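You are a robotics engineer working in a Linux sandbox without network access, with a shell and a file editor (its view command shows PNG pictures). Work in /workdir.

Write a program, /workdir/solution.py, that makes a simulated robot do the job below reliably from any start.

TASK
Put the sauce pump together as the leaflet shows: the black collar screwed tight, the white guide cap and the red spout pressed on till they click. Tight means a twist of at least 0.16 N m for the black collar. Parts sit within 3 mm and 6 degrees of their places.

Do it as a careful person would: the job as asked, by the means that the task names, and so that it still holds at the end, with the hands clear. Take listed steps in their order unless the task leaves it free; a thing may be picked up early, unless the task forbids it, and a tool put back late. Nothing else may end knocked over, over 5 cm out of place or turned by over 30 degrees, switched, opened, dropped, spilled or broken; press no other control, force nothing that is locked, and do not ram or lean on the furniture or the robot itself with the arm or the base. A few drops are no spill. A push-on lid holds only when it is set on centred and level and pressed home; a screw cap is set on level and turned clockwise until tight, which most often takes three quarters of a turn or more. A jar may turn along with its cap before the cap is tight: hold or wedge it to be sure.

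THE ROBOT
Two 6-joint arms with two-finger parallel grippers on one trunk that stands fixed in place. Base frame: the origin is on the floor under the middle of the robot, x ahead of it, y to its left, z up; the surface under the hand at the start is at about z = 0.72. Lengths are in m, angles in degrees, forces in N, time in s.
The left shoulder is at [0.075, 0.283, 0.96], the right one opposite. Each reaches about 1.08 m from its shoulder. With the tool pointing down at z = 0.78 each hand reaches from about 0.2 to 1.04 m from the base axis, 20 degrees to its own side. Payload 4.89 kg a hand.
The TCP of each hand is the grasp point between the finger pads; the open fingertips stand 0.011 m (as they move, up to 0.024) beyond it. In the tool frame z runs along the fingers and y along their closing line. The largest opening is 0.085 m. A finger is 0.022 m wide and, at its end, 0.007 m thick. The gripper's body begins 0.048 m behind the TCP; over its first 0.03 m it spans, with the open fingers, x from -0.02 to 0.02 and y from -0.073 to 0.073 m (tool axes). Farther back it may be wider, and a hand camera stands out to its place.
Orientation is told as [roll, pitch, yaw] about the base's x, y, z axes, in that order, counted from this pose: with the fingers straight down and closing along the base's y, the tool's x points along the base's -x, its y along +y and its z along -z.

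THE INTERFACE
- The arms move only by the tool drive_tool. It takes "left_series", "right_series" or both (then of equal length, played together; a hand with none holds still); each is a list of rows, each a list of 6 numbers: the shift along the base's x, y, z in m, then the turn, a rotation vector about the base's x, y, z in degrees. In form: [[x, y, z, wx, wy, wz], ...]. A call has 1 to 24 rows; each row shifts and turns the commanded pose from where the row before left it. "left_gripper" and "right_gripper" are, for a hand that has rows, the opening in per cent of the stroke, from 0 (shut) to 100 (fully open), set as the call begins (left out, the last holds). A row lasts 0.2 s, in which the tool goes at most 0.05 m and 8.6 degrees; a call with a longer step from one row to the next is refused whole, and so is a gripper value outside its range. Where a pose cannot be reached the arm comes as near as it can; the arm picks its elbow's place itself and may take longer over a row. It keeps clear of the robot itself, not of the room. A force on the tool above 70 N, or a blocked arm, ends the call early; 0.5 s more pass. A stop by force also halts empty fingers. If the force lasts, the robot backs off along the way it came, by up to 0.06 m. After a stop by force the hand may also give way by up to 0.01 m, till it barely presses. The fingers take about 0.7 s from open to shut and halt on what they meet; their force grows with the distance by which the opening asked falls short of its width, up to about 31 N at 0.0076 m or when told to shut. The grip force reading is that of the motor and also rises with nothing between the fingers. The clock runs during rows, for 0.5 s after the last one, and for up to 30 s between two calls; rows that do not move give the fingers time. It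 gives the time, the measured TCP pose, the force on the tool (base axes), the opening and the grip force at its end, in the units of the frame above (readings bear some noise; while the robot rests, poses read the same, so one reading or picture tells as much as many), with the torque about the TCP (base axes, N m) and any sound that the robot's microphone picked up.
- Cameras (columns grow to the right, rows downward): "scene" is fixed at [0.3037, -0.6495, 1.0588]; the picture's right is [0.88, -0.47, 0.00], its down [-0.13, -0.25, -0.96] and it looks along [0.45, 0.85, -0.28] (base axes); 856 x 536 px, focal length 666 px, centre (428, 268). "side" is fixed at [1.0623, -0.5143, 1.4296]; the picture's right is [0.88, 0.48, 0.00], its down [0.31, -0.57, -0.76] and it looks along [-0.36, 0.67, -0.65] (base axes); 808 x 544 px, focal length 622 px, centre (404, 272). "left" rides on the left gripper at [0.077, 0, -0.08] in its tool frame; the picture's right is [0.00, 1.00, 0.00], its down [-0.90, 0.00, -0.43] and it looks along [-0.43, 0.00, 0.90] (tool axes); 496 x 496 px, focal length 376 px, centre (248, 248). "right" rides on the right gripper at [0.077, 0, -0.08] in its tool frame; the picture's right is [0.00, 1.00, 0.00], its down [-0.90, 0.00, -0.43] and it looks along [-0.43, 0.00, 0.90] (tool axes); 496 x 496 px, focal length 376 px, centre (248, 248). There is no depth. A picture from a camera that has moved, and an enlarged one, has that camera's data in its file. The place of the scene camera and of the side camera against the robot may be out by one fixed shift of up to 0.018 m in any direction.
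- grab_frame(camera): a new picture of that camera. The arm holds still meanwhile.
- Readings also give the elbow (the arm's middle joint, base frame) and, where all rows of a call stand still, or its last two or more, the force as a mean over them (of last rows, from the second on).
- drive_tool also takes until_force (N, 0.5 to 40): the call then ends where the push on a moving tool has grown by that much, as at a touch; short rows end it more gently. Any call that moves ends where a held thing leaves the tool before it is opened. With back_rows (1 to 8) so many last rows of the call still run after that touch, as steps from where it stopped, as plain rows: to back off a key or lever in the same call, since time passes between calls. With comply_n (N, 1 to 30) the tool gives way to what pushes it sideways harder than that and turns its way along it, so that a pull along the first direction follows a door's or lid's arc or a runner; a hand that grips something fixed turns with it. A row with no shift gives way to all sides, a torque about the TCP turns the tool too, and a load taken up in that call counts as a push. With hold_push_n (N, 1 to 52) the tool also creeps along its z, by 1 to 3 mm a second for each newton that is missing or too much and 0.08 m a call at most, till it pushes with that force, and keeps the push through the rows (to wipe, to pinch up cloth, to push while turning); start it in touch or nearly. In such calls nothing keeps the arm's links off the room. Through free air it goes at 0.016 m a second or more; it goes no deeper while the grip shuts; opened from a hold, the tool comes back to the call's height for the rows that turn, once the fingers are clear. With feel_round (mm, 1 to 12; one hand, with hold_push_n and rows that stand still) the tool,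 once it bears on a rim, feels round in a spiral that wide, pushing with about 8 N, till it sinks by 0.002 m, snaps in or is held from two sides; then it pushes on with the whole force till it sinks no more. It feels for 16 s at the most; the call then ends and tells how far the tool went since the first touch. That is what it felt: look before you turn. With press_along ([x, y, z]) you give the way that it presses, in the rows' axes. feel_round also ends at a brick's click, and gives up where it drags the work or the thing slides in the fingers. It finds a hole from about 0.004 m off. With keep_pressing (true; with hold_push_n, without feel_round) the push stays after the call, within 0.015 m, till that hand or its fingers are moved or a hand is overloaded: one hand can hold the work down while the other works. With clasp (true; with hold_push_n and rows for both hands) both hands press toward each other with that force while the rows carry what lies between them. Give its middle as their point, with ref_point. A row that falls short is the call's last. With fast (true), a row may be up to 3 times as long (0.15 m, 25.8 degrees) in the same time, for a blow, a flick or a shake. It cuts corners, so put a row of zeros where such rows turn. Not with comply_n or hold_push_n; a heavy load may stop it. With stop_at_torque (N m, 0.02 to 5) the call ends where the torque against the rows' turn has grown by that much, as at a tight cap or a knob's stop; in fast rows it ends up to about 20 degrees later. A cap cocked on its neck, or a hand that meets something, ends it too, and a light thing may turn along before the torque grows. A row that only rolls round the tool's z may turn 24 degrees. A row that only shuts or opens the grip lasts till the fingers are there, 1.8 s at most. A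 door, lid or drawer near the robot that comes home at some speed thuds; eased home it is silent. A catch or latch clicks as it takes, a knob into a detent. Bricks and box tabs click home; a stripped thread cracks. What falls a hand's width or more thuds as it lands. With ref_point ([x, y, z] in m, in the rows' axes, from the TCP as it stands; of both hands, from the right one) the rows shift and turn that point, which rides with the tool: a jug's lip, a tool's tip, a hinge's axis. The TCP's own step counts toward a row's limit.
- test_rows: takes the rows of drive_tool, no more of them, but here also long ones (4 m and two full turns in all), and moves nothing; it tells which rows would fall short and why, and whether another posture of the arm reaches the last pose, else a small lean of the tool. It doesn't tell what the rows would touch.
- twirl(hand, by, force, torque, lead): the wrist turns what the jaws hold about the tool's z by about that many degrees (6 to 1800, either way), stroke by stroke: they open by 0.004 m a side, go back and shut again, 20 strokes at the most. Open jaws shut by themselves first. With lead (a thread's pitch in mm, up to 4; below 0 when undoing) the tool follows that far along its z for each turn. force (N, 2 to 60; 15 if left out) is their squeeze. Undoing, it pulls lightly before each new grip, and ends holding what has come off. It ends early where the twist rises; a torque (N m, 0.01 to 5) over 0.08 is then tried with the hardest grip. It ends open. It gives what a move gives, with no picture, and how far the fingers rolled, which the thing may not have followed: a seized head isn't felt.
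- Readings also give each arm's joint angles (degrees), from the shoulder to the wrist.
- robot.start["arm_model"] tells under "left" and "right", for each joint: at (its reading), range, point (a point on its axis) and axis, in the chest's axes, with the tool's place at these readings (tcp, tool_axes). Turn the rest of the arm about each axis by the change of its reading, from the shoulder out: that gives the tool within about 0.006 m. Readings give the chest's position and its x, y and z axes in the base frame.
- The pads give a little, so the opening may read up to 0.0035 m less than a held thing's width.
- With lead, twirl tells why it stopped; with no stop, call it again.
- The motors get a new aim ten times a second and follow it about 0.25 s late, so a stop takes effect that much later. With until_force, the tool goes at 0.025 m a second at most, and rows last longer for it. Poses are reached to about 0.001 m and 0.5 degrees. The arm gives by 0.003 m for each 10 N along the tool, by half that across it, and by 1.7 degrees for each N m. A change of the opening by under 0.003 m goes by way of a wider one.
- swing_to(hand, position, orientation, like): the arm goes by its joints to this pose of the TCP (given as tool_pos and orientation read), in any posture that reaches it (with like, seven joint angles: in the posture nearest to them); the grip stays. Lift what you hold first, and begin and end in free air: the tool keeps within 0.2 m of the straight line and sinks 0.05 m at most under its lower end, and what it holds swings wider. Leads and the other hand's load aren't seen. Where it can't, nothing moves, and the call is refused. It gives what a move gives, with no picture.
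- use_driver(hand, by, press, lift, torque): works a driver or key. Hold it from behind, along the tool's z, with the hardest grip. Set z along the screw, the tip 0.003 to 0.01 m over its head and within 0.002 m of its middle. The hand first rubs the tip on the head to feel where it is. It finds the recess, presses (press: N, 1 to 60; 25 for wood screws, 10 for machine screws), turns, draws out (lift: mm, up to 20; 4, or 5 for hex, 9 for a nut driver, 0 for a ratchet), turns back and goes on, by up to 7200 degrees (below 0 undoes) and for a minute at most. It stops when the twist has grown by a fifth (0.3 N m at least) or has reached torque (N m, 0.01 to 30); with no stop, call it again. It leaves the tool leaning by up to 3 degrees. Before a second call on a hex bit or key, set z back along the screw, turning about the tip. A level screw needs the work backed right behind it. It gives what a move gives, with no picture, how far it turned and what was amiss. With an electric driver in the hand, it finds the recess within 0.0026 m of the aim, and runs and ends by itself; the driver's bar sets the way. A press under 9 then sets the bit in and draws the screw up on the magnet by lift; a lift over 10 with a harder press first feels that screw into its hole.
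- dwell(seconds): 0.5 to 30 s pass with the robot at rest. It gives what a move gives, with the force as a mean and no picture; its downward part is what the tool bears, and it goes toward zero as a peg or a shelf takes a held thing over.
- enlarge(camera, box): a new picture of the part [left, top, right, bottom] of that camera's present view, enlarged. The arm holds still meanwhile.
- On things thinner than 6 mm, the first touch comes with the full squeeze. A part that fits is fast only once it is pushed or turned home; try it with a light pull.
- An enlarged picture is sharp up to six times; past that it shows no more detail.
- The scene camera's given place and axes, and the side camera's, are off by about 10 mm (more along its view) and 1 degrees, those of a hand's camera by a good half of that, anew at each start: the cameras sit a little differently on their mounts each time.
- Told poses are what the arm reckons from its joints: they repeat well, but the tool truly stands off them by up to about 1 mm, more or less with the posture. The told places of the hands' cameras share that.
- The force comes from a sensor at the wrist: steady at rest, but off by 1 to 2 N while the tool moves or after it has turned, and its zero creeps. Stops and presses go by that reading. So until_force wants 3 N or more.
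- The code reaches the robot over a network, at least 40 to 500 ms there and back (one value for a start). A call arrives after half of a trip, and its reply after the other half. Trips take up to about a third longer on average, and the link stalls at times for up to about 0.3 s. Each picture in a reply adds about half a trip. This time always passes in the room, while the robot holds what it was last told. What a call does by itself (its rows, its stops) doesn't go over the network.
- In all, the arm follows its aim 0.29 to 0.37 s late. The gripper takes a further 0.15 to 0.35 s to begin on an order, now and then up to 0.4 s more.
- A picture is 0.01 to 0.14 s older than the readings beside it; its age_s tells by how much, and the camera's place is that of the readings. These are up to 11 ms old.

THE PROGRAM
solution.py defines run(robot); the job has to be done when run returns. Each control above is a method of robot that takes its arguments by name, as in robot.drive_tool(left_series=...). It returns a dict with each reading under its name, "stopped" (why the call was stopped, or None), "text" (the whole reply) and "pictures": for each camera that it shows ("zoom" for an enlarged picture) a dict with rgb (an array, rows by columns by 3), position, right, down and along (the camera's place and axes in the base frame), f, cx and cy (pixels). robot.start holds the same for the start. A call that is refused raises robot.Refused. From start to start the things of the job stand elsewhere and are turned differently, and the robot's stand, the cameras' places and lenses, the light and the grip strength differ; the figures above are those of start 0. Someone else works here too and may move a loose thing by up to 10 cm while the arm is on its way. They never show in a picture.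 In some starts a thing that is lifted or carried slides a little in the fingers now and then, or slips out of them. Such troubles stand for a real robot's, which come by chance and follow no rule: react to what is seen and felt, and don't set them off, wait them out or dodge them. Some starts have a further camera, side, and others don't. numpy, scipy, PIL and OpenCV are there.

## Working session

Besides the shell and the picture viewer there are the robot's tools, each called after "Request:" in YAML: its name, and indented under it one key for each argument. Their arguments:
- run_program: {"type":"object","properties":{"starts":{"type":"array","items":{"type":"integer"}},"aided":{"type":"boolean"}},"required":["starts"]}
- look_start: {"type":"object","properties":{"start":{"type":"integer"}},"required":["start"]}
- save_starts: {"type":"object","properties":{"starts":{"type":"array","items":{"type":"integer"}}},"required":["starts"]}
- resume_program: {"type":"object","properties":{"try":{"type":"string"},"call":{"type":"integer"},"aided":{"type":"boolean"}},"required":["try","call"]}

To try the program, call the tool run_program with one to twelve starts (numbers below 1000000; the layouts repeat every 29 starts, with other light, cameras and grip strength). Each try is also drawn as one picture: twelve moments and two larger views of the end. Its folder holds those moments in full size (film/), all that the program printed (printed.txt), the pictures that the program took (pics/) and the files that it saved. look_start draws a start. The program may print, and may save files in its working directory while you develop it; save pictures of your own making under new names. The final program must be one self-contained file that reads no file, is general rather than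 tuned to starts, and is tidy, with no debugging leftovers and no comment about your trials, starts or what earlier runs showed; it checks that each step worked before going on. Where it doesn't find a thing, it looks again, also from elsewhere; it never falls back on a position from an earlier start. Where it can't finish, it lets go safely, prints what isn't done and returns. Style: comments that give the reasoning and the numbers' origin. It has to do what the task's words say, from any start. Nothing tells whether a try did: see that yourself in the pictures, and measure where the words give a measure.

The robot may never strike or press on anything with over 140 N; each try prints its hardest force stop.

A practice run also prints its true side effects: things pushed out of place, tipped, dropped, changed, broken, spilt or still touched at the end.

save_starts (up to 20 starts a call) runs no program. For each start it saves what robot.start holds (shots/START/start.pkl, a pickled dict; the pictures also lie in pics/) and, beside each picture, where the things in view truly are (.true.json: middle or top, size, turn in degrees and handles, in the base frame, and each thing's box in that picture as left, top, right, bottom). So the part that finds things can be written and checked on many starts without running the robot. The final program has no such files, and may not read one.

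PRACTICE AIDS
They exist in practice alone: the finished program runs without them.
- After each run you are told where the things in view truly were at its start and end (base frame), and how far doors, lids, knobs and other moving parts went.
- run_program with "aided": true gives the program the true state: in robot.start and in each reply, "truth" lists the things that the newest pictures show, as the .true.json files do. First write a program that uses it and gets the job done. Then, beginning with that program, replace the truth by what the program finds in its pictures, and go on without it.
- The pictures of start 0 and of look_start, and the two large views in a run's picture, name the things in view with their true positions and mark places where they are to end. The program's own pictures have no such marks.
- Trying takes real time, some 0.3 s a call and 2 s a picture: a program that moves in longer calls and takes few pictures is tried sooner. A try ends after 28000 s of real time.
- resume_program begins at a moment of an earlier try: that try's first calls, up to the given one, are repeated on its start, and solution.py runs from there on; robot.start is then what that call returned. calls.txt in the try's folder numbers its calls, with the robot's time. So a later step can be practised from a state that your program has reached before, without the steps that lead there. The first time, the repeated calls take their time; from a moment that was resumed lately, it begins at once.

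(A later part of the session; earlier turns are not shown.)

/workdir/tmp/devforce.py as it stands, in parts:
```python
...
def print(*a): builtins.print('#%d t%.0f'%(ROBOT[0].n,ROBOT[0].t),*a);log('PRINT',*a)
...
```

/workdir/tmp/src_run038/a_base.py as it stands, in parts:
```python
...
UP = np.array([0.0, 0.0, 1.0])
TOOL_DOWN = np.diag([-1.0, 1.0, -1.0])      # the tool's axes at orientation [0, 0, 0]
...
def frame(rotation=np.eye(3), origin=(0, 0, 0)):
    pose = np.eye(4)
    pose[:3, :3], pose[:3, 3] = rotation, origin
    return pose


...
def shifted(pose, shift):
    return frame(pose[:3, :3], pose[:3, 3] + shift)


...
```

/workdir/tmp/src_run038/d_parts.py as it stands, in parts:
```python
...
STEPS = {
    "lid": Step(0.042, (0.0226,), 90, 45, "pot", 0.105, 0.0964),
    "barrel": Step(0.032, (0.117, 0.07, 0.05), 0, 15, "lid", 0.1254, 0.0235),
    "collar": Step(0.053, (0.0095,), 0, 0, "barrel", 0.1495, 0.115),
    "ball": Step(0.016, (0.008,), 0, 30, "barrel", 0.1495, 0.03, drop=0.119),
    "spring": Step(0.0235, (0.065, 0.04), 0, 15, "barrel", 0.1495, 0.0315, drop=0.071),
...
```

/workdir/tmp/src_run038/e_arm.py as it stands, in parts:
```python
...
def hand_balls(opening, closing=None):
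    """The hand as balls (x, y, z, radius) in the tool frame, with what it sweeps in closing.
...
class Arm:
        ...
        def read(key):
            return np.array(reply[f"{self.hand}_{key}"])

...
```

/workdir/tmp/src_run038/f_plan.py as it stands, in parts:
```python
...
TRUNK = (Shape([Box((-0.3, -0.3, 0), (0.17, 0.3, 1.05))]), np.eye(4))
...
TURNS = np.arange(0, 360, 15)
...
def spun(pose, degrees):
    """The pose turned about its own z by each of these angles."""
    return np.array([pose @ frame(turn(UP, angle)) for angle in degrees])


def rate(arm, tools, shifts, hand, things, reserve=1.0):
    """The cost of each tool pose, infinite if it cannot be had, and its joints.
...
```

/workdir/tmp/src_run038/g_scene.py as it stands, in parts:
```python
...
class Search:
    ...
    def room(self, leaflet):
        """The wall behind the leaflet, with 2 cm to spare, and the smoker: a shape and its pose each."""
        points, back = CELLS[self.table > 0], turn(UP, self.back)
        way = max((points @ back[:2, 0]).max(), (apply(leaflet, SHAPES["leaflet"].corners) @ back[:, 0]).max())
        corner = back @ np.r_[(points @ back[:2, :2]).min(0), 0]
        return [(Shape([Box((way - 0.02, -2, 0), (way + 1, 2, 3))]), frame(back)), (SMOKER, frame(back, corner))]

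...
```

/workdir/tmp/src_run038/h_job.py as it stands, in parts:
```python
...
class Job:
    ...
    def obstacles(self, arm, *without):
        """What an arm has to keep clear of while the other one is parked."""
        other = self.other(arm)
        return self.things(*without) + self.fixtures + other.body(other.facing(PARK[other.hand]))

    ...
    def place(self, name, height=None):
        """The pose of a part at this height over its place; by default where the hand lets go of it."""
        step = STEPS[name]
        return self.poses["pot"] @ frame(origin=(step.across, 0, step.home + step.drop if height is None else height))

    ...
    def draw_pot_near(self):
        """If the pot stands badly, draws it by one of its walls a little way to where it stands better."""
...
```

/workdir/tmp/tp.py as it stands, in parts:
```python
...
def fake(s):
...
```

```bash
cd /workdir; cat src/f_plan.py; sed -n 1,80p src/d_parts.py
```

```text
# ---------------------------------------------------------------- planning

TRUNK = (Shape([Box((-0.3, -0.3, 0), (0.17, 0.3, 1.05))]), np.eye(4))
OVER_PARTS = TABLE + 0.15       # the tallest loose part, the barrel on a board, reaches 0.134
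ROOM = 0.015                    # how far the arm keeps from things in passing
HOVER = 0.06                    # how far back from a part the hand stands to look at it
TURNS = np.arange(0, 360, 15)


def clearance(balls, things):
    """The least gap between each set of balls (... by n by 4) and the table or the things, (shape, pose) each."""
    centres, radii = balls[..., :3], balls[..., 3]
    gaps = centres[..., 2] - TABLE - radii
    for shape, pose in things:
        near = np.linalg.norm(centres - apply(pose, shape.middle), axis=-1) - radii < shape.extent + 0.03
        if near.any():
            gaps[near] = np.minimum(gaps[near], shape.distance(apply(inverse(pose), centres[near])) - radii[near])
    return gaps.min(-1)


def gap(shape, pose, other, other_pose):
    """The gap between two things, taken from the corners of each to the other."""
    relative = inverse(pose) @ other_pose
    return min(shape.distance(apply(relative, other.corners)).min(),
               other.distance(apply(inverse(relative), shape.corners)).min())


def as_balls(points):
    return np.c_[points, np.zeros(len(points))]


def load_balls(name, held):
    """A held part as balls in the tool frame."""
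    shape = SHAPES[name]
    step = max(0.006, shape.extent / 8)
    points = shape.middle + lattice(step, *np.ptp(shape.corners, axis=0) / 2)
    return as_balls(apply(held, np.vstack([points[shape.distance(points) < step / 2], shape.corners])))


def route(arm, goal, things, opening):
    """Poses from where the arm is to the goal: up, across by its joints, and down, clear of the things."""
    kinematics = arm.kinematics
    hand = hand_balls(max(opening, arm.opening), min(opening, arm.opening))
    if arm.load:
        hand = np.vstack([hand, load_balls(arm.load, arm.held)])

    def lowest(poses):
        balls = placed(poses, hand)
        return (balls[..., 2] - balls[..., 3]).min(-1)

    def gaps_along(stations):
        """The clearance every 12 mm of the way; none at all if the arm cannot go it."""
        poses = np.array(stations[:1] + through(stations, 0.012))
        joints = kinematics.solve(poses)
        if kinematics.margin(joints[1:]).min() < 0 or np.abs(np.diff(joints, axis=0)).max() > 30:
            return np.array([0, -np.inf])
        return clearance(arm.balls(poses, np.nan_to_num(joints), hand), things)

    def raised(pose, level):
        """The end of the roomiest way up to this level: it slants near tall things and at the end of the reach."""
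        rise, best = max(0.001, level - lowest(pose)), (np.inf, None)
        for slant, angle in [(0, 0)] + [(slant, angle) for slant in (0.2, 0.5, 1) for angle in range(0, 360, 45)]:
            if best[0] > slant / 5:
                end = shifted(pose, rise * (UP + slant * heading(angle)))
                gaps = gaps_along([pose, end])
                cost = slant / 5 + np.sum((np.maximum(ROOM - gaps[1:], 0) / ROOM) ** 2)
                if gaps.min() > min(gaps[0] - 0.0015, 0.003) and gaps[-1] > ROOM and cost < best[0]:
                    best = cost, end
        return best[1]

    # A short way may go straight, if it comes no nearer to anything than its ends are.
    gaps = gaps_along([arm.pose, goal])
    if apart(arm.pose, goal) < 0.15 and gaps.min() > min(gaps[0] - 0.002, gaps[-1] - 0.002, ROOM):
        return straight(arm.pose, goal)
    for level in OVER_PARTS + np.arange(0, 0.3, 0.03):
        a, b = raised(arm.pose, level), raised(goal, level)
        if a is not None and b is not None:
            fine = kinematics.forward(np.linspace(*kinematics.solve([a, b]), 200))
            rows = np.array([difference(p, q) for p, q in zip(fine, fine[1:])]).reshape(-1, 2, 3)
            used = np.cumsum((np.linalg.norm(rows, axis=2) / (0.04, 7.2)).max(1))       # in whole rows
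            across = [a] + list(fine[1:-1][np.diff(np.floor(used)) > 0]) + [b]
            if lowest(fine).min() > OVER_PARTS - 0.01 and gaps_along(across).min() > ROOM:
                return through([arm.pose] + across + [goal])
    raise NoWay(f"the {arm.hand} arm has no free way")


def holds(name, tilt):
    """The ways to hold a part that is tipped by so many degrees, best first.

    Each is a cost, whether it serves for fitting, and the part's pose in the tool frame."""
    step, lying, found = STEPS[name], 45 < tilt < 135, []
    flips = (0, 180) if lying else (180 * (tilt > 90),)
    for flip, height, lean in itertools.product(flips, step.grips, (0, -15, 15, -30, 30, -45, 45, -60, 60, -90, 90)):
        # The depth is how far the fingertips reach past the place of the grip; the deeper, the firmer.
        for depth in (0.014, 0.01, 0.0075, 0.0055, 0.004) + (0.0025,) * (abs(lean) >= 30):
            # A leaning hand reaches a low part only with the lower corner of its pads.
            aside = min(0, depth - 0.011) * (abs(lean) < 90) if lying else 1.5 * max(0, 0.0075 - depth)
            contact = frame(turn([0, 1, 0], lean + flip) @ TOOL_DOWN,
                            (np.sign(lean) * aside, 0, fingertip(step.width) - depth))
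            fits = height == step.grips[0] and abs(lean) <= step.lean and not flip
            found.append((abs(lean) / 15 + 150 * (0.014 - depth), fits, contact @ frame(origin=-UP * height)))
    return sorted(found, key=lambda hold: hold[0])


def back_off(tool, way):
    return tool @ frame(origin=(0, 0, -way))


def spun(pose, degrees):
    """The pose turned about its own z by each of these angles."""
    return np.array([pose @ frame(turn(UP, angle)) for angle in degrees])


def rate(arm, tools, shifts, hand, things, reserve=1.0):
    """The cost of each tool pose, infinite if it cannot be had, and its joints.

    shifts (k by 3, or such a set for each pose) lead to other poses on the way there, which have to be
    free too. The reserve is for what may yet turn out differently."""
    poses = np.repeat(tools[:, None], np.shape(shifts)[-2] + 1, 1)
    poses[:, 1:, :3, 3] += shifts
    joints = arm.kinematics.solve(poses).reshape(len(tools), -1, 6)
    margin = arm.kinematics.margin(joints.reshape(-1, 6)).reshape(len(tools), -1).min(1)
    costs, able = np.full(len(tools), np.inf), margin > 3 * reserve
    if able.any():
        balls = arm.balls(poses[able].reshape(-1, 4, 4), joints[able].reshape(-1, 6), hand)
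        gaps = clearance(balls, things).reshape(able.sum(), -1)
        # The fingertips may end just over the surface; on the way there, 6 mm all round is ample.
        crowding = 600 * np.maximum(0.006 - gaps[:, 1:].min(1), 0)
        costs[able] = np.where(gaps.min(1) > 0.0012 * reserve, crowding + np.maximum(20 - margin[able], 0) / 10, np.inf)
    return costs, np.nan_to_num(joints[:, 0])


def grips_well(name, tools, pose, hand):
    """At which tool poses the hand meets nothing on a part that is wider than the place where the pads grip it."""
    width = STEPS[name].width
    pad = as_balls(lattice(0.0022, 0.011, 0, 0.018) + (0, width / 2 + 0.002, fingertip(width) - 0.018))
    return clearance(placed(tools, np.vstack([hand, pad, pad * (1, -1, 1, 1)])), [(SHAPES[name], pose)]) > 0.0008


def approach(tools, way=HOVER):
    """The shifts from tool poses this far back along the fingers, and a little up."""
    shifts = -tools[:, None, :3, 2] * np.array([0.004, 0.015, 0.035, way, 0])[:, None]
    shifts[:, -1] = UP * 0.02
    return shifts


def rate_picks(arm, name, tools, pose, spare, things):
    """Rates tool poses for gripping a part, coming along the fingers with them this much wider than it."""
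    hand = hand_balls(STEPS[name].width + spare, STEPS[name].width)
    costs, joints = rate(arm, tools, approach(tools), hand, things)
    if np.isfinite(costs).any():
        costs[~grips_well(name, tools, pose, hand)] = np.inf
    return costs, joints


def takings(name, held):
    """Where, in the tool frame of the hand that holds a part, the other one can take it so as to stand it up."""
    width, giver, found = STEPS[name].width, frame(origin=2 * UP), []       # anywhere well over the table
    hand, in_the_way = hand_balls(width + 0.016, width), [(Shape(hand_solids(width, giver)), np.eye(4))]
    for cost, _, hold in holds(name, 0):
        if cost < 3.6 and not fall(name, hold) and len(found) < 6:
            tools = spun(giver @ held, TURNS + (0 if STEPS[name].period else bearing(held[0, :3]))) @ inverse(hold)
            gaps = np.min([clearance(placed(back_off(tools, way), hand), in_the_way) for way in (0, 0.015, 0.035)], 0)
            gaps *= grips_well(name, tools, giver @ held, hand)
            # The two arms may disagree by 2 mm.
            found += [inverse(giver) @ tools[k] for k in np.argsort(-gaps)[:2] if gaps[k] > 0.004]
    return found


def fall(name, held, axes=np.eye(3)):
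    """How far a part has to fall that is set down with these axes, because the hand meets the table first."""
    balls = placed(resting(name, axes) @ inverse(held), hand_balls(STEPS[name].width + 0.01, STEPS[name].width))
    return max(0.0013 - (balls[:, 2] - balls[:, 3]).min(), 0)


def can_stand(name, held, slack=0.0):
    """Whether a part can be stood up from this grip. A squat one may fall a little; a tall one would topple."""
    _, width, height = np.ptp(SHAPES[name].corners, axis=0)
    return fall(name, held) <= 0.0105 * (height < width) + slack        # the ring needs 10 mm from a leaning hand


def rate_places(arm, name, tools, rise, things, reserve=1.0):
    """Rates tool poses for letting go of a part, coming straight down from this far above."""
    width = STEPS[name].width
    shifts = np.outer([0.004, 0.02, rise / 2, rise], UP)
    return rate(arm, tools, shifts, hand_balls(width + 0.01, width), things, reserve)


def effort(a, b):
    """The cost of going from one set of joints to another. A cost of 1 is as bad as a lean of 15 degrees."""
    return np.abs(a - b).max(-1) / 240


# ---------------------------------------------------------------- the things
# All sizes were measured on enlarged pictures. A thing's origin is the middle of its foot, z is up
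# as it is fitted, and x points from the pot's axis to the cup's seat and along the spout.

def washer(radius, height, hole, chamfer, depth):
    return Shape([Tube(radius, 0, height - depth, hole), Tube(radius, 0, height, chamfer)],
                 [(radius, height), (chamfer, height), (hole, height - depth), (radius, 0), (chamfer, 0)],
                 rods=[(UP * 0, UP * height, radius)])


def board(half_x, half_y, pegs):
    """A green board with pegs, (x, y, radius, bore, height) each."""
    return Shape([Box((-half_x, -half_y, 0), (half_x, half_y, 0.008))]
                 + [Tube(radius, 0, height, bore, frame(origin=(x, y, 0))) for x, y, radius, bore, height in pegs],
                 [(r, height, (x, y)) for x, y, radius, bore, height in pegs for r in (radius, bore) if r],
                 rectangle(-half_x, half_x, -half_y, half_y, 0.008))


def leaflet():
    """A sheet that leans back on a stand; its origin is the middle of its front edge."""
    return Shape([Box((-0.2105, 0, -0.003), (0.2105, 0.305, 0), LEAFLET_SLOPE),
                  Box((-0.2105, 0.01, 0), (0.2105, 0.193, 0.002)), Box((-0.2105, 0.15, 0), (0.2105, 0.18, 0.24))],
                 lines=[apply(LEAFLET_SLOPE, line) for line in rectangle(-0.2105, 0.2105, 0.001, 0.305, 0)])


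LEAFLET_SLOPE = frame(turn([1, 0, 0], 60))
TABLE = 0.72        # from the robot's description
PLATE = 0.008       # the thickness of the boards and of the pot's foot plate
SEAT = 0.1095       # how far the cup's seat lies from the pot's axis
SHAPES = {
    "leaflet": leaflet(),
    "parts board": board(0.1095, 0.1497, [(0.0656, -0.1065, 0.009, 0.006, 0.0123), (0, 0.1054, 0.0172, 0.0132, 0.018),
                                          (-0.065, 0.1053, 0.0083, 0, 0.028)]),
    "lid board": board(0.0997, 0.1497, [(0.0447, 0.0808, 0.0207, 0.0168, 0.0327)]),
    "pot": Shape([Box((-0.06, s * 0.057, 0), (0.06, s * 0.06, 0.105)) for s in (-1, 1)]
                 + [Box((s * 0.057, -0.06, 0), (s * 0.06, 0.06, 0.105)) for s in (-1, 1)]
                 + [Box((-0.068, -0.072, 0), (0.148, 0.072, 0.008)), Box((-0.066, -0.07, 0), (0.146, 0.07, 0.0095)),
                    Tube(0.031, 0, 0.017, 0.0275, frame(origin=(SEAT, 0, 0)))],
                 [(0.031, 0.017, (SEAT, 0)), (0.0275, 0.017, (SEAT, 0))],
                 rectangle(-0.06, 0.06, -0.06, 0.06, 0.105) + rectangle(-0.057, 0.057, -0.057, 0.057, 0.105)
                 + rectangle(-0.068, 0.148, -0.072, 0.072, 0.008)
                 + [((x, y, 0.01), (x, y, 0.105)) for x in (-0.06, 0.06) for y in (-0.06, 0.06)]),
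    "lid": Shape([Box((-0.062, -0.062, 0.0086), (0.062, 0.062, 0.0106)),
                  Box((-0.056, -0.056, 0), (0.056, 0.056, 0.009)),
                  Tube(0.021, 0.01, 0.0267, 0.0166), Tube(0.021, 0.01, 0.029, 0.0178)],
                 [(0.021, 0.029), (0.0178, 0.029), (0.0166, 0.0267), (0.021, 0.0106)],
                 rectangle(-0.062, 0.062, -0.062, 0.062, 0.0106), [(UP * 0.0106, UP * 0.029, 0.021)]),
    "barrel": Shape([Tube(0.016, 0.0045, 0.125, 0.0129), Tube(0.016, 0.0045, 0.126, 0.0136), Tube(0.012, 0, 0.006),
                     Tube(0.0205, 0.102, 0.105, 0.015)],
                    [(0.016, 0.126), (0.0136, 0.126), (0.0129, 0.125), (0.0205, 0.105), (0.0205, 0.102),
                     (0.016, 0.0045), (0.016, 0.105)],
                    rods=[(UP * 0.0045, UP * 0.102, 0.016), (UP * 0.105, UP * 0.126, 0.016)]),
    "collar": Shape([Tube(0.0262, 0, 0.017, 0.0165), Tube(0.0262, 0, 0.018, 0.0175)],
                    [(0.0261, 0.018), (0.0175, 0.018), (0.0165, 0.017), (0.0264, 0.0005), (0.0175, 0)],
                    rods=[(UP * 0, UP * 0.018, 0.0264)]),
    "ball": Ball(0.008),
    "spring": Shape([Tube(0.0117, 0.0015, 0.0817, 0.0097), Tube(0.0108, 0, 0.002, 0.0106),
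                     Tube(0.0108, 0.08, 0.0835, 0.0106)],
                    [(0.0117, 0.0014), (0.0117, 0.0819), (0.0096, 0.0815)],
                    rods=[(UP * 0.0014, UP * 0.0819, 0.0116)]),
    "piston": Shape([Tube(0.0125, 0.002, 0.014), Tube(0.005, 0, 0.0705), Tube(0.0033, 0, 0.082)],
                    [(0.0125, 0.014), (0.0125, 0.002), (0.005, 0.014), (0.005, 0.0705), (0.0023, 0.083)],
                    rods=[(UP * 0.002, UP * 0.014, 0.0125), (UP * 0.014, UP * 0.0705, 0.005),
                          (UP * 0.0705, UP * 0.082, 0.0033)]),
    "cap": washer(0.0195, 0.013, 0.0054, 0.007, 0.0016),
    "ring": washer(0.012, 0.014, 0.0055, 0.0065, 0.001),
    "cup": Shape([Tube(0.0255, 0.0015, 0.03, 0.0224), Tube(0.024, 0, 0.003)],
                 [(0.02543, 0.03), (0.02234, 0.03), (0.0254, 0.0015), (0.0224, 0.003)],
                 rods=[(UP * 0.0015, UP * 0.03, 0.0255)]),
    "spout": Shape([Tube(0.019, 0, 0.0224), Tube(0.015, 0, 0.0266),
                    Box((0.02, -0.0035, 0.012), (0.112, 0.0035, 0.0185)),
                    Tube(0.004, 0, 0.015, at=frame(origin=(0.112, 0, 0)))],
                   [(0.019, 0.0224), (0.019, 0), (0.015, 0.0266)],
                   rods=[(UP * 0, UP * 0.0224, 0.0189),
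                         (np.array([0.02, 0, 0.0155]), np.array([0.108, 0, 0.0147]), 0.0048)]),
}
# What shows of the ball and of the spring when one looks down the barrel, and what share of it has
# to: midway between what the bore gives with the part and without.
```

```bash
cd /workdir; sed -n 258,562p src/h_job.py
```

```text
            self.inspect(name)
        except Unseen:
            if name not in self.origins:
                raise
            self.search_pump(name)
            self.inspect(name)

    def measure_load(self, arm):
        """Measures the held part; tells whether it has slid or swung in the fingers."""
        name, before = arm.load, arm.pose @ arm.held
        freedom = np.array([0.003, 0.003, 0.003, *[4 * (name != "ball")] * 2, 3 * bool(STEPS[name].period)])
        pose, share = before, SURE[name]
        for times, span, gain in ((1, 0.007, 0), (3, 0.018, 0.04)):     # a freer fit has to be clearly better
            if share < CLEAR:
                views = [arm.look(apply(before, SHAPES[name].corners), span + 0.006)]
                found, better = self.fit(name, before, views, times * freedom, span)
                if better > share + gain:
                    pose, share = found, better
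        if pose is before:
            raise Unseen(f"the {name} does not show in the fingers")
        change = max(1000 * np.linalg.norm(pose[:3, 3] - before[:3, 3]), angle_between(pose[:3, 2], before[:3, 2]))
        # One coil of the spring looks like the next, so a change of less than two coils tells nothing.
        if name == "spring" and change < 4.5:
            return False
        arm.held = inverse(arm.pose) @ pose
        return change > 3       # mm or degrees

    def measure_pump(self, arm):
        """Measures the pump in the very posture for fitting the held part, so that the arm's own error
        drops out. Returns how far the rod's tip leans aside, if the part goes over it."""
        step = STEPS[arm.load]
        pose, mouth = self.poses[step.mate], self.place(arm.load, step.entry)[:3, 3]
        around = np.vstack([apply(pose, SHAPES[step.mate].corners), mouth])
        views = [arm.look(np.clip(around, mouth - 0.08, mouth + 0.08), 0.012)]
        freedom = level_freedom(step.mate, pose)
        try:
            found = self.measure(step.mate, pose, views, freedom, 0.005)
        except Unseen:      # the pot turns a little as the collar is tightened
            found = self.measure(step.mate, pose, views, freedom * (3, 3, 1, 1, 1, 3), 0.012)
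        self.level = np.clip(self.level + found[2, 3] - pose[2, 3], TABLE - 0.004, TABLE + 0.004)
        self.move_pump(found @ inverse(pose) @ self.poses["pot"])
        if step.entry != ROD_TIP:
            return np.zeros(3)
        piston = self.poses["piston"]       # its short head lets the rod lean
        found = self.measure("piston", piston, views, [0.0005, 0.0005, 0, 3, 3, 0], 0.004)
        return apply(found, UP * 0.08) - apply(piston, UP * 0.08)

    # -------- choosing grips and places

    def place(self, name, height=None):
        """The pose of a part at this height over its place; by default where the hand lets go of it."""
        step = STEPS[name]
        return self.poses["pot"] @ frame(origin=(step.across, 0, step.home + step.drop if height is None else height))

    def spots(self, arm, name, pose):
        """Poses to stand a part in: on level places with room around them, handy for this arm and for the left one."""
        tops = height_map(self.things(name))
        radius = np.ptp(SHAPES[name].corners[:, 1]) / 2
        size = int(2 * (radius + 0.012) / CELL) + 1
        level = ndimage.maximum_filter(tops, size) == ndimage.minimum_filter(tops, size)
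        room = ndimage.distance_transform_edt(tops < 0.009) * CELL - radius
        fit = level & (room > 0.025) & (ndimage.distance_transform_edt(self.table) * CELL > radius + 0.07)
        places = np.c_[CELLS[fit], TABLE + tops[fit]]
        awkward = np.max([np.abs(np.linalg.norm((places - one.kinematics.base)[:, :2], axis=1) - 0.62) - 0.15
                          for one in (arm, self.arms[0])], 0)
        way = sum(np.linalg.norm((places - end[:3, 3])[:, :2], axis=1) for end in (pose, self.poses["pot"]))
        scores = np.minimum(room[fit], 0.1) - np.maximum(awkward, 0) - 0.03 * way
        return [frame(origin=places[k]) for k in best_apart(scores, places, 0.08, 6)]

    def plan(self, name, staging=STAGING, without=()):
        """The cheapest way to pick a part up so as to fit it, or else to stand it up first. One that lies
        may have to be passed to the other hand for that, or to be laid where there is more room."""
        step, pose = STEPS[name], self.poses[name]
        spins = TURNS + (0 if step.period else bearing(pose[2, :3]))        # the first has the fingers close level
        alike = (TURNS[:, None] - TURNS) % (step.period or 15) == 0
        tilt, best = angle_between(pose[:3, 2], UP), None
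        aims = {"fit": 0, "stand": staging, **({"pass": staging + 6, "lay": staging + 14} if tilt > 45 else {})}
        choices = [(cost + extra + 300 * fall(name, held) * (aim == "stand"), aim, held, arm)
                   for cost, fits, held in holds(name, tilt) for aim, extra in aims.items()
                   if {"fit": fits, "stand": can_stand(name, held)}.get(aim, True) for arm in self.arms]
        spots = {arm: self.spots(arm, name, pose) for arm in self.arms}
        things = {arm: self.obstacles(arm, name, *without) for arm in self.arms}
        for cost, aim, held, arm in sorted(choices, key=lambda choice: choice[0]):
            if best and cost >= best.cost - 0.5:
                break
            tools = spun(pose, spins) @ inverse(held)
            # The fingers come with 8 mm to spare on either side, or with 4 mm where there is no more room.
            narrow, joints = rate_picks(arm, name, tools, pose, 0.008, things[arm])
            if not np.isfinite(narrow).any():
                continue
            wide = rate_picks(arm, name, tools, pose, 0.016, things[arm])[0]
            total = cost + np.minimum(wide, narrow + 1.5) + effort(arm.joints, joints)
            for mishap in self.mishaps[name]:       # a difference of 1 between the matrices is a turn of 41 degrees
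                total += 4 * (np.linalg.norm(tools - mishap, axis=(1, 2)) < 1)
            onward = 0 if aim in ("pass", "lay") else np.inf        # the cost of letting go of it from each grip
            stands = [shifted(spot, UP * fall(name, held)) for spot in spots[arm]]
            for target in {"fit": [self.place(name)], "stand": stands}.get(aim, ()):
                rise = step.entry - step.home - step.drop + LOOK if aim == "fit" else HOVER
                places, ends = rate_places(arm, name, spun(target, spins) @ inverse(held), rise, things[arm])
                onward = np.where(alike | (aim != "fit"), places + effort(joints[:, None], ends), np.inf).min(1)
                if np.isfinite(total + onward).any():
                    break
            total += onward
            for k in np.argsort(total):
                cheaper = total[k] < (best.cost if best else np.inf)
                if cheaper and (aim != "pass" or takings(name, inverse(tools[k]) @ pose)):
                    opening = step.width + (0.016 if wide[k] < narrow[k] + 1.5 else 0.008)
                    best = Plan(total[k], arm, tools[k], opening, aim == "fit")
        return best

    def plan_either_way(self, name, staging):
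        """The same, but a lying part that is alike at both ends is given the handier one for its top."""
        pose, plan = self.poses[name], self.plan(name, staging)
        if name in REVERSIBLE and abs(pose[2, 2]) < 0.5:
            self.poses[name] = reversed_pose(name, pose)
            other = self.plan(name, staging)
            if other and not (plan and plan.cost < other.cost):
                return other
            self.poses[name] = pose
        return plan

    def plan_push(self, name):
        """How to push a part with the shut fingertips to where it has more room: an arm, a tool pose and a shift."""
        pose, balls, pushes = self.poses[name], load_balls(name, np.eye(4)), []
        middle, corners = apply(pose, SHAPES[name].middle), apply(pose, SHAPES[name].corners)
        # Tall things and the table's edge count as far as the hand is wide.
        crowding = ndimage.gaussian_filter(1.0 * ((height_map(self.things(name)) > 0.05) | (self.table == 0)),
                                           0.06 / CELL)
        slants = [UP] + [UP + slant * heading(angle) for slant in (0.27, 0.58) for angle in range(0, 360, 45)]
        tools = np.array([frame(align(UP, slant) @ turn(UP, roll) @ TOOL_DOWN) @ frame(origin=-UP * fingertip(0))
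                          for slant in slants for roll in range(0, 360, 30)])
        hand = hand_balls(0)
        for angle, length in itertools.product(range(0, 360, 30), (0.05, 0.09, 0.13)):
            way = heading(angle)
            gain = crowding[cell(middle)] - crowding[cell(middle + length * way)]
            slid = np.array([shifted(pose, way * length * k / 8 + UP * 0.004) for k in range(1, 9)])
            if gain < 0.02 or clearance(placed(slid, balls), self.things(name) + self.fixtures).min() < 0:
                continue
            # The fingertips, 22 mm wide, start 7 mm behind the part and pass just over a board's height.
            behind = middle - way * (np.max((middle - corners) @ way) + 0.018)
            starts = frame(origin=np.r_[behind[:2], corners[:, 2].min() + 0.0095]) @ tools
            starts = starts[clearance(placed(starts, hand), [(SHAPES[name], pose)]) > 0.002]
            shift = way * (length + 0.007)
            for arm in self.arms if len(starts) else ():
                shifts = [UP * 0.02, UP * HOVER, shift / 3, shift * 2 / 3, shift, shift + UP * HOVER]
                costs, _ = rate(arm, starts, shifts, hand, self.obstacles(arm, name))
                pushes.append((costs.min() - 30 * gain, arm, starts[np.argmin(costs)], shift))
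        return min((push for push in pushes if np.isfinite(push[0])), key=lambda push: push[0], default=[0])[1:]

    def choose_place(self, arm, targets, period, rise):
        """Of these poses for the held part, turned about the vertical by any multiple of the period, the handiest."""
        things = self.obstacles(arm)
        for target in targets:
            middle = apply(target, SHAPES[arm.load].middle * UP)
            poses = np.array([turned_about(middle, UP, angle) @ target for angle in range(0, 360, period)])
            costs, joints = rate_places(arm, arm.load, poses @ inverse(arm.held), rise, things, reserve=0.2)
            if rise == HOVER:       # on the table, the part itself needs room too
                costs[clearance(placed(poses, load_balls(arm.load, np.eye(4))) + (0, 0, 0.007, 0), things) < 0] = np.inf
            if np.isfinite(costs).any():
                return poses[np.argmin(costs + effort(arm.joints, joints))]
        raise NoWay(f"the {arm.hand} hand cannot put the {arm.load} down")

    # -------- handling

    def make_room(self, name):
        """Sets aside a loose part that keeps the hands from this one, or else pushes this one out of its corner."""
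        def distance(other):
            return apart(self.poses[other], self.poses[name])

        for other in sorted(set(STEPS) & set(self.poses) - {name, *self.fitted}, key=distance):
            if distance(other) < 0.2 and self.plan(name, without=[other]):
                self.inspect(other)
                plan = self.plan(other, staging=0)
                if plan:
                    self.pick(other, plan)
                    return self.set_down(plan.arm)
        push = self.plan_push(name)
        if not push:
            self.doubts[name].append(apply(self.poses[name], SHAPES[name].middle))
            raise Trouble(f"no hand can get at the {name}")
        arm, tool, shift = push
        self.travel(arm, shifted(tool, UP * HOVER), 0)
        if not arm.touch(tool):
            arm.touch(shifted(tool, shift), 6, 0.004)
        arm.lift(HOVER)
        self.poses[name] = shifted(self.poses[name], shift)
        raise Trouble(f"the {name} had to be pushed out of a corner")

    @staticmethod
    def grasp(arm, name, pose, tool):
        """Takes the open hand the last way to the part at this pose, and shuts it."""
        width, opening = STEPS[name].width, arm.opening
        arm.move(back_off(tool, 0.045))
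        if arm.touch(tool):
            arm.move(back_off(arm.pose, HOVER))
            raise Trouble(f"the fingers met something on their way to the {name}")
        arm.open_to(width - 0.008)      # 7.6 mm short of the width gives the full squeeze
        if abs(arm.opening - width) > 0.004:
            arm.open_to(opening)
            arm.move(back_off(arm.pose, HOVER))
            raise Trouble(f"the fingers missed the {name}")
        arm.load, arm.held = name, inverse(arm.pose) @ pose
        on_axis = apply(arm.held, UP * apply(inverse(arm.held), (0, 0, 0.01))[2])
        arm.held[1, 3] -= on_axis[1]    # the fingers centre what they close on

    def pick(self, name, plan):
        """Picks a part up as planned."""
        arm = plan.arm
        held = inverse(plan.tool) @ self.poses[name]
        self.mishaps[name].append(plan.tool)        # unless it goes well
        self.travel(arm, back_off(plan.tool, HOVER), plan.opening)
        # A last look from here takes out the arm's own error, and tells if the part has been moved meanwhile.
        before = self.poses[name]
        try:
            self.poses[name] = self.look_at(arm, name, before, level_freedom(name, before), 0.005)
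        except Unseen:
            if arm.preview(arm.pose).sees(apply(before, SHAPES[name].corners), self.things(name)).mean() > 0.4:
                raise
        self.grasp(arm, name, self.poses[name], self.poses[name] @ inverse(held))
        pose = self.poses.pop(name)
        self.doubts[name], self.mishaps[name] = [], []
        arm.lift(0.02, 0.007)
        if np.linalg.norm((pose - self.place(name))[:2, 3]) < 0.03:     # it is taken off the pump
            arm.lift(max(STEPS[name].entry - self.height(pose), 0))
        else:
            self.origins[name] = pose

    def let_go(self, arm):
        name = arm.load
        self.poses[name] = arm.pose @ arm.held
        arm.release(STEPS[name].width + 0.01)
        arm.lift(HOVER)

    def meeting(self, giver):
        """Tool poses for the hand that holds a part and for the parked one that is to take it."""
        taker, width, options = self.other(giver), STEPS[giver.load].width, []
        things, hand = self.things() + self.fixtures, hand_balls(width + 0.016)
        failures = len(self.mishaps[giver.load])        # each one brings other postures and the next pair of grips
        gives = np.array([frame(axes, at) for axes in Rotation.random(300, failures).as_matrix() for at in MEETINGS])
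        costs, joints = rate(giver, gives, approach(gives, STAND_OFF), hand, things, reserve=4)
        gives, costs = gives[np.isfinite(costs)], (costs + effort(giver.joints, joints))[np.isfinite(costs)]
        for rank, taking in enumerate(takings(giver.load, giver.held)[2 * failures:]):
            takes = gives @ taking
            total, joints = rate(taker, takes, approach(takes, STAND_OFF), hand, things, reserve=4)
            total += costs + effort(taker.joints, joints) + rank / 4
            options += [(total[k], gives[k], takes[k]) for k in np.argsort(total)[:4] if np.isfinite(total[k])]
        for _, give, take in sorted(options, key=lambda option: option[0]):
            with contextlib.suppress(NoWay):
                route(giver, give, things + taker.body(taker.pose), width)
                route(taker, back_off(take, STAND_OFF), things + giver.body(give), width + 0.016)
                return give, take
        raise NoWay(f"the hands cannot meet with the {giver.load}")

    def hand_over(self, giver):
        """Passes the held part to the other hand, which takes it from its top. Tells whether there was a way."""
        taker, name = self.other(giver), giver.load
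        try:
            self.park(taker)
            give, take = self.meeting(giver)
            self.go(giver, give)
            with contextlib.suppress(Unseen):       # the fingers have 8 mm to spare
                if self.measure_load(giver):
                    raise Trouble(f"the {name} has slid in the fingers")
            self.mishaps[name].append(take)         # unless it goes well
            self.go(taker, back_off(take, STAND_OFF), STEPS[name].width + 0.016)
        except NoWay:
            return False
        self.grasp(taker, name, giver.pose @ giver.held, take)
        self.mishaps[name] = []
        giver.release(STEPS[name].width + 0.008)
        giver.move(back_off(giver.aim, STAND_OFF), 0.015)
        return True

    def set_down(self, arm):
        """Sets the held part down where there is room: upright if that can be, else as it was found, else as it is."""
        name, now = arm.load, arm.pose @ arm.held
        spots, origin = self.spots(arm, name, now), self.origins.get(name, now)

        def targets(axes):
            height = fall(name, arm.held, axes)
            return [shifted(spot @ resting(name, axes), UP * height) for spot in spots if height < 0.025]

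        try:
            pose = self.choose_place(arm, targets(np.eye(3)) if can_stand(name, arm.held, 0.003) else [], 5, HOVER)
        except NoWay:
            if arm.held[2, 2] > -0.7 and self.hand_over(arm):       # it was held from its side or its foot
                return self.set_down(self.other(arm))
            as_found, as_it_is = targets(origin[:3, :3]), targets(TOOL_DOWN @ arm.held[:3, :3])
            pose = self.choose_place(arm, as_found + [origin] + as_it_is, 5, HOVER)
        self.travel(arm, shifted(pose, UP * 0.03) @ inverse(arm.held))
        with contextlib.suppress(Unseen):       # the touch will tell when it is down
            self.measure_load(arm)
        if not arm.touch(shifted(pose, UP * 0.006) @ inverse(arm.held)):
            arm.touch(shifted(pose, -UP * 0.012) @ inverse(arm.held), 3.5, 0.0015)
        self.let_go(arm)

    def fetch(self, name):
        """Gets a part into a hand in a grip that serves for fitting it; returns that arm."""
        for moves in range(4):
            self.unload()
            self.locate(name)
            plan = self.plan_either_way(name, STAGING * (1 + 3 * moves))
            if not plan:
                self.make_room(name)
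                continue
```

```bash
cd /workdir; sed -n 80,141p src/d_parts.py; cat src/e_arm.py
```

```text
# to: midway between what the bore gives with the part and without.
SUNK = {"ball": (Shape([Tube(0.001, 0, 0.016)], [(0.008, 0.008)]), 0.5),
        "spring": (Shape([Tube(0.001, 0, 0.083)], [(radius, 0.082) for radius in (0.0119, 0.0108, 0.0098)]), 0.24)}
# The drum smoker with its handle and chimney, and 3 cm to spare, from the table's near right corner.
SMOKER = Shape([Tube(radius, 0, height, at=frame(origin=(-0.14, 1.35, 0)))
                for radius, height in ((0.33, 0.92), (0.27, 1.02))])
PLATES = [SHAPES[name] for name in ("parts board", "lid board", "pot")]


class Step(NamedTuple):
    """How a part is held and where it goes. Heights are those of its foot over the pot's."""
    width: float        # between the fingers
    grips: tuple        # heights on the part at which to grip it; only the first serves for fitting it
    period: int         # degrees after which it looks the same again, 0 if it is round
    lean: int           # how far the hand may lean against its axis while fitting it
    mate: str           # what it has to line up with
    entry: float        # where it first meets the pump
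    home: float         # where it belongs
    drop: float = 0     # how far it has to fall there, because the fingers cannot follow it into the barrel
    across: float = 0   # how far from the pot's axis it belongs


ROD_TIP = 0.2       # the piston's length over the top of the spring
# In the leaflet's order. The heights follow from the sizes of the parts as they stack up.
STEPS = {
    "lid": Step(0.042, (0.0226,), 90, 45, "pot", 0.105, 0.0964),
    "barrel": Step(0.032, (0.117, 0.07, 0.05), 0, 15, "lid", 0.1254, 0.0235),
    "collar": Step(0.053, (0.0095,), 0, 0, "barrel", 0.1495, 0.115),
    "ball": Step(0.016, (0.008,), 0, 30, "barrel", 0.1495, 0.03, drop=0.119),
    "spring": Step(0.0235, (0.065, 0.04), 0, 15, "barrel", 0.1495, 0.0315, drop=0.071),
    "piston": Step(0.010, (0.062, 0.035), 0, 15, "barrel", 0.1495, 0.1167),
    "cap": Step(0.039, (0.0075,), 0, 15, "barrel", ROD_TIP, 0.142),
    "ring": Step(0.024, (0.0075,), 0, 15, "cap", ROD_TIP, 0.155),
    "cup": Step(0.051, (0.021,), 0, 45, "pot", 0.017, 0.01, across=SEAT),
    "spout": Step(0.038, (0.012, 0.003), 360, 15, "cap", ROD_TIP, 0.1875),
}
# How else a part can come to rest, as follows from its shape: by how many degrees it is tipped, and
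# toward which of its sides.
TIPPED = {"barrel": [(87.4, 0)], "collar": [(90, 0), (180, 0)], "spring": [(90, 0)], "piston": [(90, 0), (97.6, 0)],
          "cap": [(90, 0), (180, 0)], "ring": [(90, 0)], "cup": [(90, 0), (180, 0)],
          "spout": [(90, 82), (90, -82), (176, 0)]}
TWO_SIDED = ("collar", "cap", "cup", "spout")       # these can land upside down
REVERSIBLE = ("spring", "ring")                     # these are the same either way up
CLICKING = ("cap", "spout")
THREAD_START, THREAD_PITCH = 0.1236, 3      # the collar's height when it is set on, and mm to the turn
THREAD_TURN = 1030                          # degrees from there until it is tight
TIGHT = 0.25                                # N m: half as much again as the 0.16 asked for


def resting(name, axes):
    """The pose of a part with these axes that rests on the level z = 0, with the middle of its axis over the origin."""
    middle = axes @ (SHAPES[name].middle * UP)
    return frame(axes, (-middle[0], -middle[1], -(SHAPES[name].corners @ axes[2]).min()))


def reversed_pose(name, pose):
    return pose @ turned_about(SHAPES[name].middle, [1, 0, 0], 180)


def rests(name):
    """The poses in which a part can rest, upright first."""
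    return [resting(name, turn([0, 1, 0], tilt) @ turn(UP, -side)) for tilt, side in [(0, 0)] + TIPPED.get(name, [])]


# ---------------------------------------------------------------- one arm

class Trouble(Exception):
    """Something did not go as it should; the step is begun again after a new look."""


class NoWay(Trouble):
    """An arm cannot get to a pose; nothing has moved."""


class Unseen(Trouble):
    """A picture does not show a thing where it should be."""


def fingertip(opening):
    """How far the fingertips stand beyond the TCP: they swing on 57.5 mm links, from 11 mm to 24 mm."""
    return np.sqrt(0.0575 ** 2 - (opening / 2 - 0.0057) ** 2) - 0.0327


def fingers(opening):
    """The fingers as they stand in the hand camera's way: (shape, pose in the tool frame) each."""
    w, tip = opening / 2, fingertip(opening)
    finger = Shape([Box((-x, w + y0, tip - z0), (x, w + y1, tip - z1))
                    for x, y0, y1, z0, z1 in ((0.0095, 0.002, 0.006, 0.0015, 0.04), (0.008, 0.005, 0.013, 0.012, 0.04),
                                              (0.012, 0.003, 0.032, 0.035, 0.08))])
    return [(finger, frame(turn(UP, angle))) for angle in (0, 180)]


def hand_balls(opening, closing=None):
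    """The hand as balls (x, y, z, radius) in the tool frame, with what it sweeps in closing.

    The sizes are those of the robot's description, and of pictures of the hand where that gives none."""
    closing = opening if closing is None else closing
    w, tip = opening / 2, fingertip(closing)
    half = [(x, y, tip - back, 0) for x in (-0.011, -0.004, 0.004, 0.011)
            for y in (closing / 2 + 0.002, w + 0.007) for back in (0, 0.006, 0.013, 0.022, 0.034)]
    half += [(x, w + 0.002, tip, 0) for x in (-0.011, 0, 0.011)]
    for s in (-1, 1):
        half += [(s * 0.003, w + 0.008, tip - 0.018, 0.005), (s * 0.002, w + 0.009, tip - 0.03, 0.007),
                 (s * 0.01, w + 0.008, tip - 0.045, 0.008), (s * 0.004, w + 0.024, tip - 0.051, 0.01),
                 (s * 0.006, 0.051 + 0.2 * w, -0.07, 0.014)]
    half += [(x, y, z, 0.006) for x in (-0.0135, 0, 0.0135)         # the link that the finger swings on
             for y, z in np.linspace((closing / 2 + 0.0075, tip - 0.0445), (0.0132, -0.0772), 5)[:3]]
    half += [(0, 0.015, -0.068, 0.02), (0, 0.035, -0.08, 0.02), (0, 0.052 + 0.2 * w, -0.084, 0.012)]
    half += [(-0.044, 0.009, back, 0.02) for back in (-0.094, -0.114)]      # a box opposite the camera
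    body = [(0, 0, -0.115, 0.043), (0, 0, -0.15, 0.045), (0, 0, -0.19, 0.05), (0, 0, -0.24, 0.06),
            (0.05, 0, -0.115, 0.025), (0.08, 0, -0.09, 0.027)]
    return np.vstack([half, np.multiply(half, (1, -1, 1, 1)), body])


def hand_solids(opening, tool):
    """The same hand as solids, with room for its fingers to open a little."""
    w, tip = opening / 2, fingertip(opening)
    return ([Box((-0.011, s * w, tip), (0.011, s * (w + 0.012), tip - 0.04), tool) for s in (-1, 1)]
            + [Box((-0.018, -w - 0.038, tip - 0.037), (0.018, w + 0.038, -0.1), tool),
               Box((-0.021, -0.073, -0.048), (0.021, 0.073, -0.1), tool),
               Box((-0.065, -0.03, -0.062), (0.108, 0.03, -0.14), tool), Tube(0.06, -0.26, -0.075, at=tool)])


def placed(poses, balls):
    """Balls given in the tool frame, at each of these tool poses."""
    centres = balls[:, :3] @ np.swapaxes(poses[..., :3, :3], -1, -2) + poses[..., None, :3, 3]
    return np.concatenate([centres, np.broadcast_to(balls[:, 3:], centres.shape[:-1] + (1,))], -1)


def between(a, b, share):
    return stepped(a, difference(a, b) * share)


def straight(a, b, step=0.045):
    """Poses from a (left out) to b, a row apart: at most this step and 8 degrees (a row may have 0.05 and 8.6)."""
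    row = difference(a, b)
    count = int(np.ceil(max(np.linalg.norm(row[:3]) / step, np.linalg.norm(row[3:]) / 8, 0.1)))
    return [between(a, b, share) for share in np.arange(1, count + 1) / count]


def through(stations, step=0.045):
    return [pose for a, b in zip(stations, stations[1:]) for pose in straight(a, b, step)]


class Arm:
    def __init__(self, robot, hand):
        self.robot, self.hand = robot, hand
        self.kinematics = Kinematics(robot.start, hand)
        self.mount, self.mount_share = MOUNT, 0.0
        self.told = []          # how far from MOUNT each picture has told the camera to be
        self.load = None        # the name of the part in the fingers
        self.held = None        # and its pose in the tool frame
        self.heard = ""         # the sounds since this was last cleared
        self.note(robot.start)
        self.aim = self.pose    # the commanded pose

    def note(self, reply):
        def read(key):
            return np.array(reply[f"{self.hand}_{key}"])

        axes = Rotation.from_euler("xyz", read("orientation"), degrees=True).as_matrix() @ TOOL_DOWN
        self.pose = frame(axes, read("tool_pos"))
        self.joints = read("joint angles")[Kinematics.JOINTS]
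        self.opening, self.force, self.torque = float(read("opening")), read("ft_force"), read("torque")
        self.heard += str(reply.get("heard") or "")
        return reply

    def call(self, control, **arguments):
        try:
            return self.note(getattr(self.robot, control)(**arguments))
        except self.robot.Refused as refusal:
            self.aim = self.pose
            raise Trouble(f"{control} was refused: {refusal}") from refusal

    def follow(self, poses, opening=None, **options):
        """Goes through poses a row apart. Tells whether a stop came that was asked for; others are trouble."""
        if opening is not None:
            options[f"{self.hand}_gripper"] = float(np.clip(opening / 0.085, 0, 1) * 100)
        for first in range(0, len(poses), 24):
            way = [self.aim] + poses[first:first + 24]
            options[f"{self.hand}_series"] = [difference(a, b).tolist() for a, b in zip(way, way[1:])]
            stopped = self.call("drive_tool", **options)["stopped"]
            # Rows count from the commanded pose, about which the joints stick and slip by half a
            # millimetre. Taking over only a fifth of each miss keeps that scatter out of the next move.
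            miss = difference(way[-1], self.pose)
            lost = stopped or np.linalg.norm(miss[:3]) > 0.002 or np.linalg.norm(miss[3:]) > 0.5
            self.aim = self.pose if lost else between(way[-1], self.pose, 0.2)
            if self.load and (self.opening < STEPS[self.load].width - 0.005 or "left the tool" in str(stopped)):
                name, self.load = self.load, None
                raise Trouble(f"the {name} slipped out of the fingers")
            if stopped and "as was asked" in stopped:
                return True
            if stopped:
                raise Trouble(f"the {self.hand} hand stopped: {stopped}")
        return False

    def move(self, goal, step=0.045, **options):
        return self.follow(straight(self.aim, goal, step), **options)

    def lift(self, way, step=0.015):
        self.move(shifted(self.aim, UP * way), step)

    def touch(self, goal, force=5, step=0.005, opening=None):
        """Goes slowly to the goal, and tells whether it met something on the way."""
        return self.move(goal, step, until_force=force, opening=opening)

    def open_to(self, opening):
        self.follow([self.aim], opening)

    def release(self, opening):
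        self.load = None
        self.open_to(opening)

    def twirl(self, degrees):
        """Screws the held collar; tells how far the fingers rolled and whether it got tight. It ends open."""
        self.load = None
        reply = self.call("twirl", hand=self.hand, by=degrees, force=25, torque=TIGHT, lead=THREAD_PITCH)
        self.aim = self.pose
        return abs(reply.get("fingers rolled", 0)), "torque asked for" in (reply["stopped"] or "")

    def preview(self, tool):
        """The camera as it would stand with the tool at this pose."""
        load = [(SHAPES[self.load], self.held)] if self.load else []
        return Camera(tool, self.mount, fingers(self.opening) + load)

    def view(self, picture, blockers):
        # A picture's own place is taken when the arm has settled, so it is better than the last reading.
        self.told.append(difference(MOUNT, inverse(self.pose) @ told_pose(picture)))
        return View(picture, self.mount, blockers, stepped(MOUNT, np.median(self.told, 0)))

    def look(self, around=None, margin=0.012):
        """A view of the hand's camera: all of it, or enlarged around some points."""
        blockers = fingers(self.opening)
        if around is None:
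            blockers += [(SHAPES[self.load], self.held)] if self.load else []
            return self.view(self.robot.grab_frame(camera=self.hand)["pictures"][self.hand], blockers)
        p = apply(inverse(self.pose @ self.mount), around)
        depth = np.maximum(p[:, 2:], 0.03)
        uv = np.clip(PICTURE / 2 + FOCAL * p[:, :2] / depth, 0, PICTURE)
        # An enlarged picture is sharp down to a sixth of the whole.
        side = int(np.clip(np.ptp(uv, axis=0).max() + 2 * FOCAL * margin / depth.mean(), PICTURE / 6 + 1, PICTURE))
        left, top = (int(x) for x in np.clip((uv.max(0) + uv.min(0) - side) / 2, 0, PICTURE - side))
        reply = self.robot.enlarge(camera=self.hand, box=[left, top, left + side, top + side])
        return self.view(reply["pictures"]["zoom"], blockers)

    def calibrate(self):
        """Finds the camera's true place on the hand from the wide open fingers; keeps the surest result."""
        half = PICTURE // 2
        replies = [self.robot.enlarge(camera=self.hand, box=[left, half, left + half, PICTURE]) for left in (0, half)]
        mount, share = measure_mount([self.view(reply["pictures"]["zoom"], ()) for reply in replies])
        if share > self.mount_share:
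            self.mount, self.mount_share = mount, share

    def facing(self, position, lean=0, roll=0):
        """The tool pose at this position that leans away from the shoulder, with the camera rolled from that side."""
        outward = turn(UP, bearing(np.array(position) - self.kinematics.base))
        return frame(outward @ turn([0, 1, 0], -lean) @ turn(UP, roll) @ TOOL_DOWN, position)

    def joint_points(self, joints):
        """Where the shoulder, the elbow and the wrist's joints are (n by 5 by 3)."""
        moved = self.kinematics.link_poses(joints)[:, 1:]
        return np.einsum("njab,jb->nja", moved[..., :3, :3], self.kinematics.points[1:]) + moved[..., :3, 3]

    def balls(self, poses, joints, hand):
        """The hand's balls at these tool poses, with more for the wrist and the forearm."""
        p = self.joint_points(joints)
        centres = np.stack([p[:, 2], p[:, 3], 0.25 * p[:, 1] + 0.75 * p[:, 2], 0.5 * p[:, 1] + 0.5 * p[:, 2]], 1)
        return np.concatenate([placed(poses, hand), np.dstack([centres, np.full(centres.shape[:2], 0.065)])], 1)

    def body(self, pose):
        """The arm and its load with the tool at this pose, for the other arm to keep clear of: (shape, pose) each."""
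        p = self.joint_points(self.kinematics.solve(pose))[0]
        links = [Tube(0.08, -0.03, np.linalg.norm(b - a) + 0.03, at=frame(align(UP, b - a), a))
                 for a, b in zip(p, p[1:])]
        load = [(SHAPES[self.load], pose @ self.held)] if self.load else []
        return [(Shape(links + hand_solids(self.opening, pose)), np.eye(4))] + load
```

```bash
cd /workdir; export OMP_NUM_THREADS=1 OPENBLAS_NUM_THREADS=1; cat > tmp/t50.py <<'EOF'
import sys
src=open('tmp/tp.py').read().split("if __name__=='__main__':")[0]
exec(src)
for s in map(int,sys.argv[1:]):
    job=fake(s);P=job.poses
    job.fixtures=[TRUNK,*job.search.room(P['leaflet'])]
    job.drag=lambda arm,tool,shift:(job.poses.__setitem__('pot',shifted(job.poses['pot'],shift)))
    job.draw_pot_near()
    for n in ('lid','barrel','collar'):
        job.poses[n]=job.place(n,STEPS[n].home);job.fitted.append(n)
    eye=job.place('ball',STEPS['ball'].entry+0.15)
    out=[]
    for arm in job.arms:
        tools=spun(eye,TURNS)@frame(TOOL_DOWN)@frame(origin=-arm.mount[:3,3])
        costs,joints=rate(arm,tools,[-0.01*UP],hand_balls(0.03),job.obstacles(arm,'ball'))
        out.append('%s n=%d min=%.2f'%(arm.hand,np.isfinite(costs).sum(),costs.min()))
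    print(s,job.poses['pot'][:2,3].round(3),out,flush=True)
EOF
python3 tmp/t50.py $(seq 0 28)
```

```text
0 [0.79 0.17] ['left n=23 min=0.00', 'right n=6 min=0.00']
1 [0.82 0.03] ['left n=14 min=0.00', 'right n=11 min=0.00']
2 [0.74 0.1 ] ['left n=23 min=0.00', 'right n=14 min=0.00']
3 [0.87 0.23] ['left n=18 min=0.00', 'right n=0 min=inf']
4 [0.83 0.06] ['left n=15 min=0.00', 'right n=8 min=0.00']
5 [0.83 0.1 ] ['left n=17 min=0.00', 'right n=7 min=0.00']
6 [0.75 0.11] ['left n=23 min=0.00', 'right n=13 min=0.00']
7 [0.8  0.04] ['left n=18 min=0.00', 'right n=13 min=0.00']
8 [0.8  0.19] ['left n=23 min=0.00', 'right n=2 min=1.13']
9 [0.85 0.05] ['left n=13 min=0.00', 'right n=9 min=0.00']
10 [0.69 0.12] ['left n=23 min=0.00', 'right n=18 min=0.00']
11 [0.9  0.18] ['left n=13 min=0.00', 'right n=0 min=inf']
12 [0.84 0.1 ] ['left n=16 min=0.00', 'right n=5 min=0.00']
13 [0.77 0.17] ['left n=23 min=0.00', 'right n=7 min=0.00']
14 [0.75 0.1 ] ['left n=23 min=0.00', 'right n=14 min=0.00']
15 [0.78 0.08] ['left n=23 min=0.00', 'right n=12 min=0.00']
16 [0.79 0.08] ['left n=23 min=0.00', 'right n=11 min=0.00']
17 [0.84 0.18] ['left n=23 min=0.00', 'right n=0 min=inf']
18 [0.77 0.08] ['left n=23 min=0.00', 'right n=15 min=0.00']
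19 [0.62 0.14] ['left n=23 min=0.00', 'right n=23 min=0.00']
20 [0.8  0.18] ['left n=23 min=0.00', 'right n=4 min=0.62']
21 [0.86 0.15] ['left n=17 min=0.00', 'right n=0 min=inf']
22 [0.68 0.15] ['left n=23 min=0.00', 'right n=16 min=0.00']
23 [0.68 0.21] ['left n=24 min=0.00', 'right n=12 min=0.00']
24 [0.82 0.15] ['left n=23 min=0.00', 'right n=4 min=0.22']
25 [0.79 0.14] ['left n=23 min=0.00', 'right n=7 min=0.00']
26 [0.77 0.02] ['left n=23 min=0.00', 'right n=18 min=0.00']
27 [ 0.84 -0.09] ['left n=6 min=0.00', 'right n=16 min=0.00']
28 [0.84 0.04] ['left n=13 min=0.00', 'right n=9 min=0.00']
```

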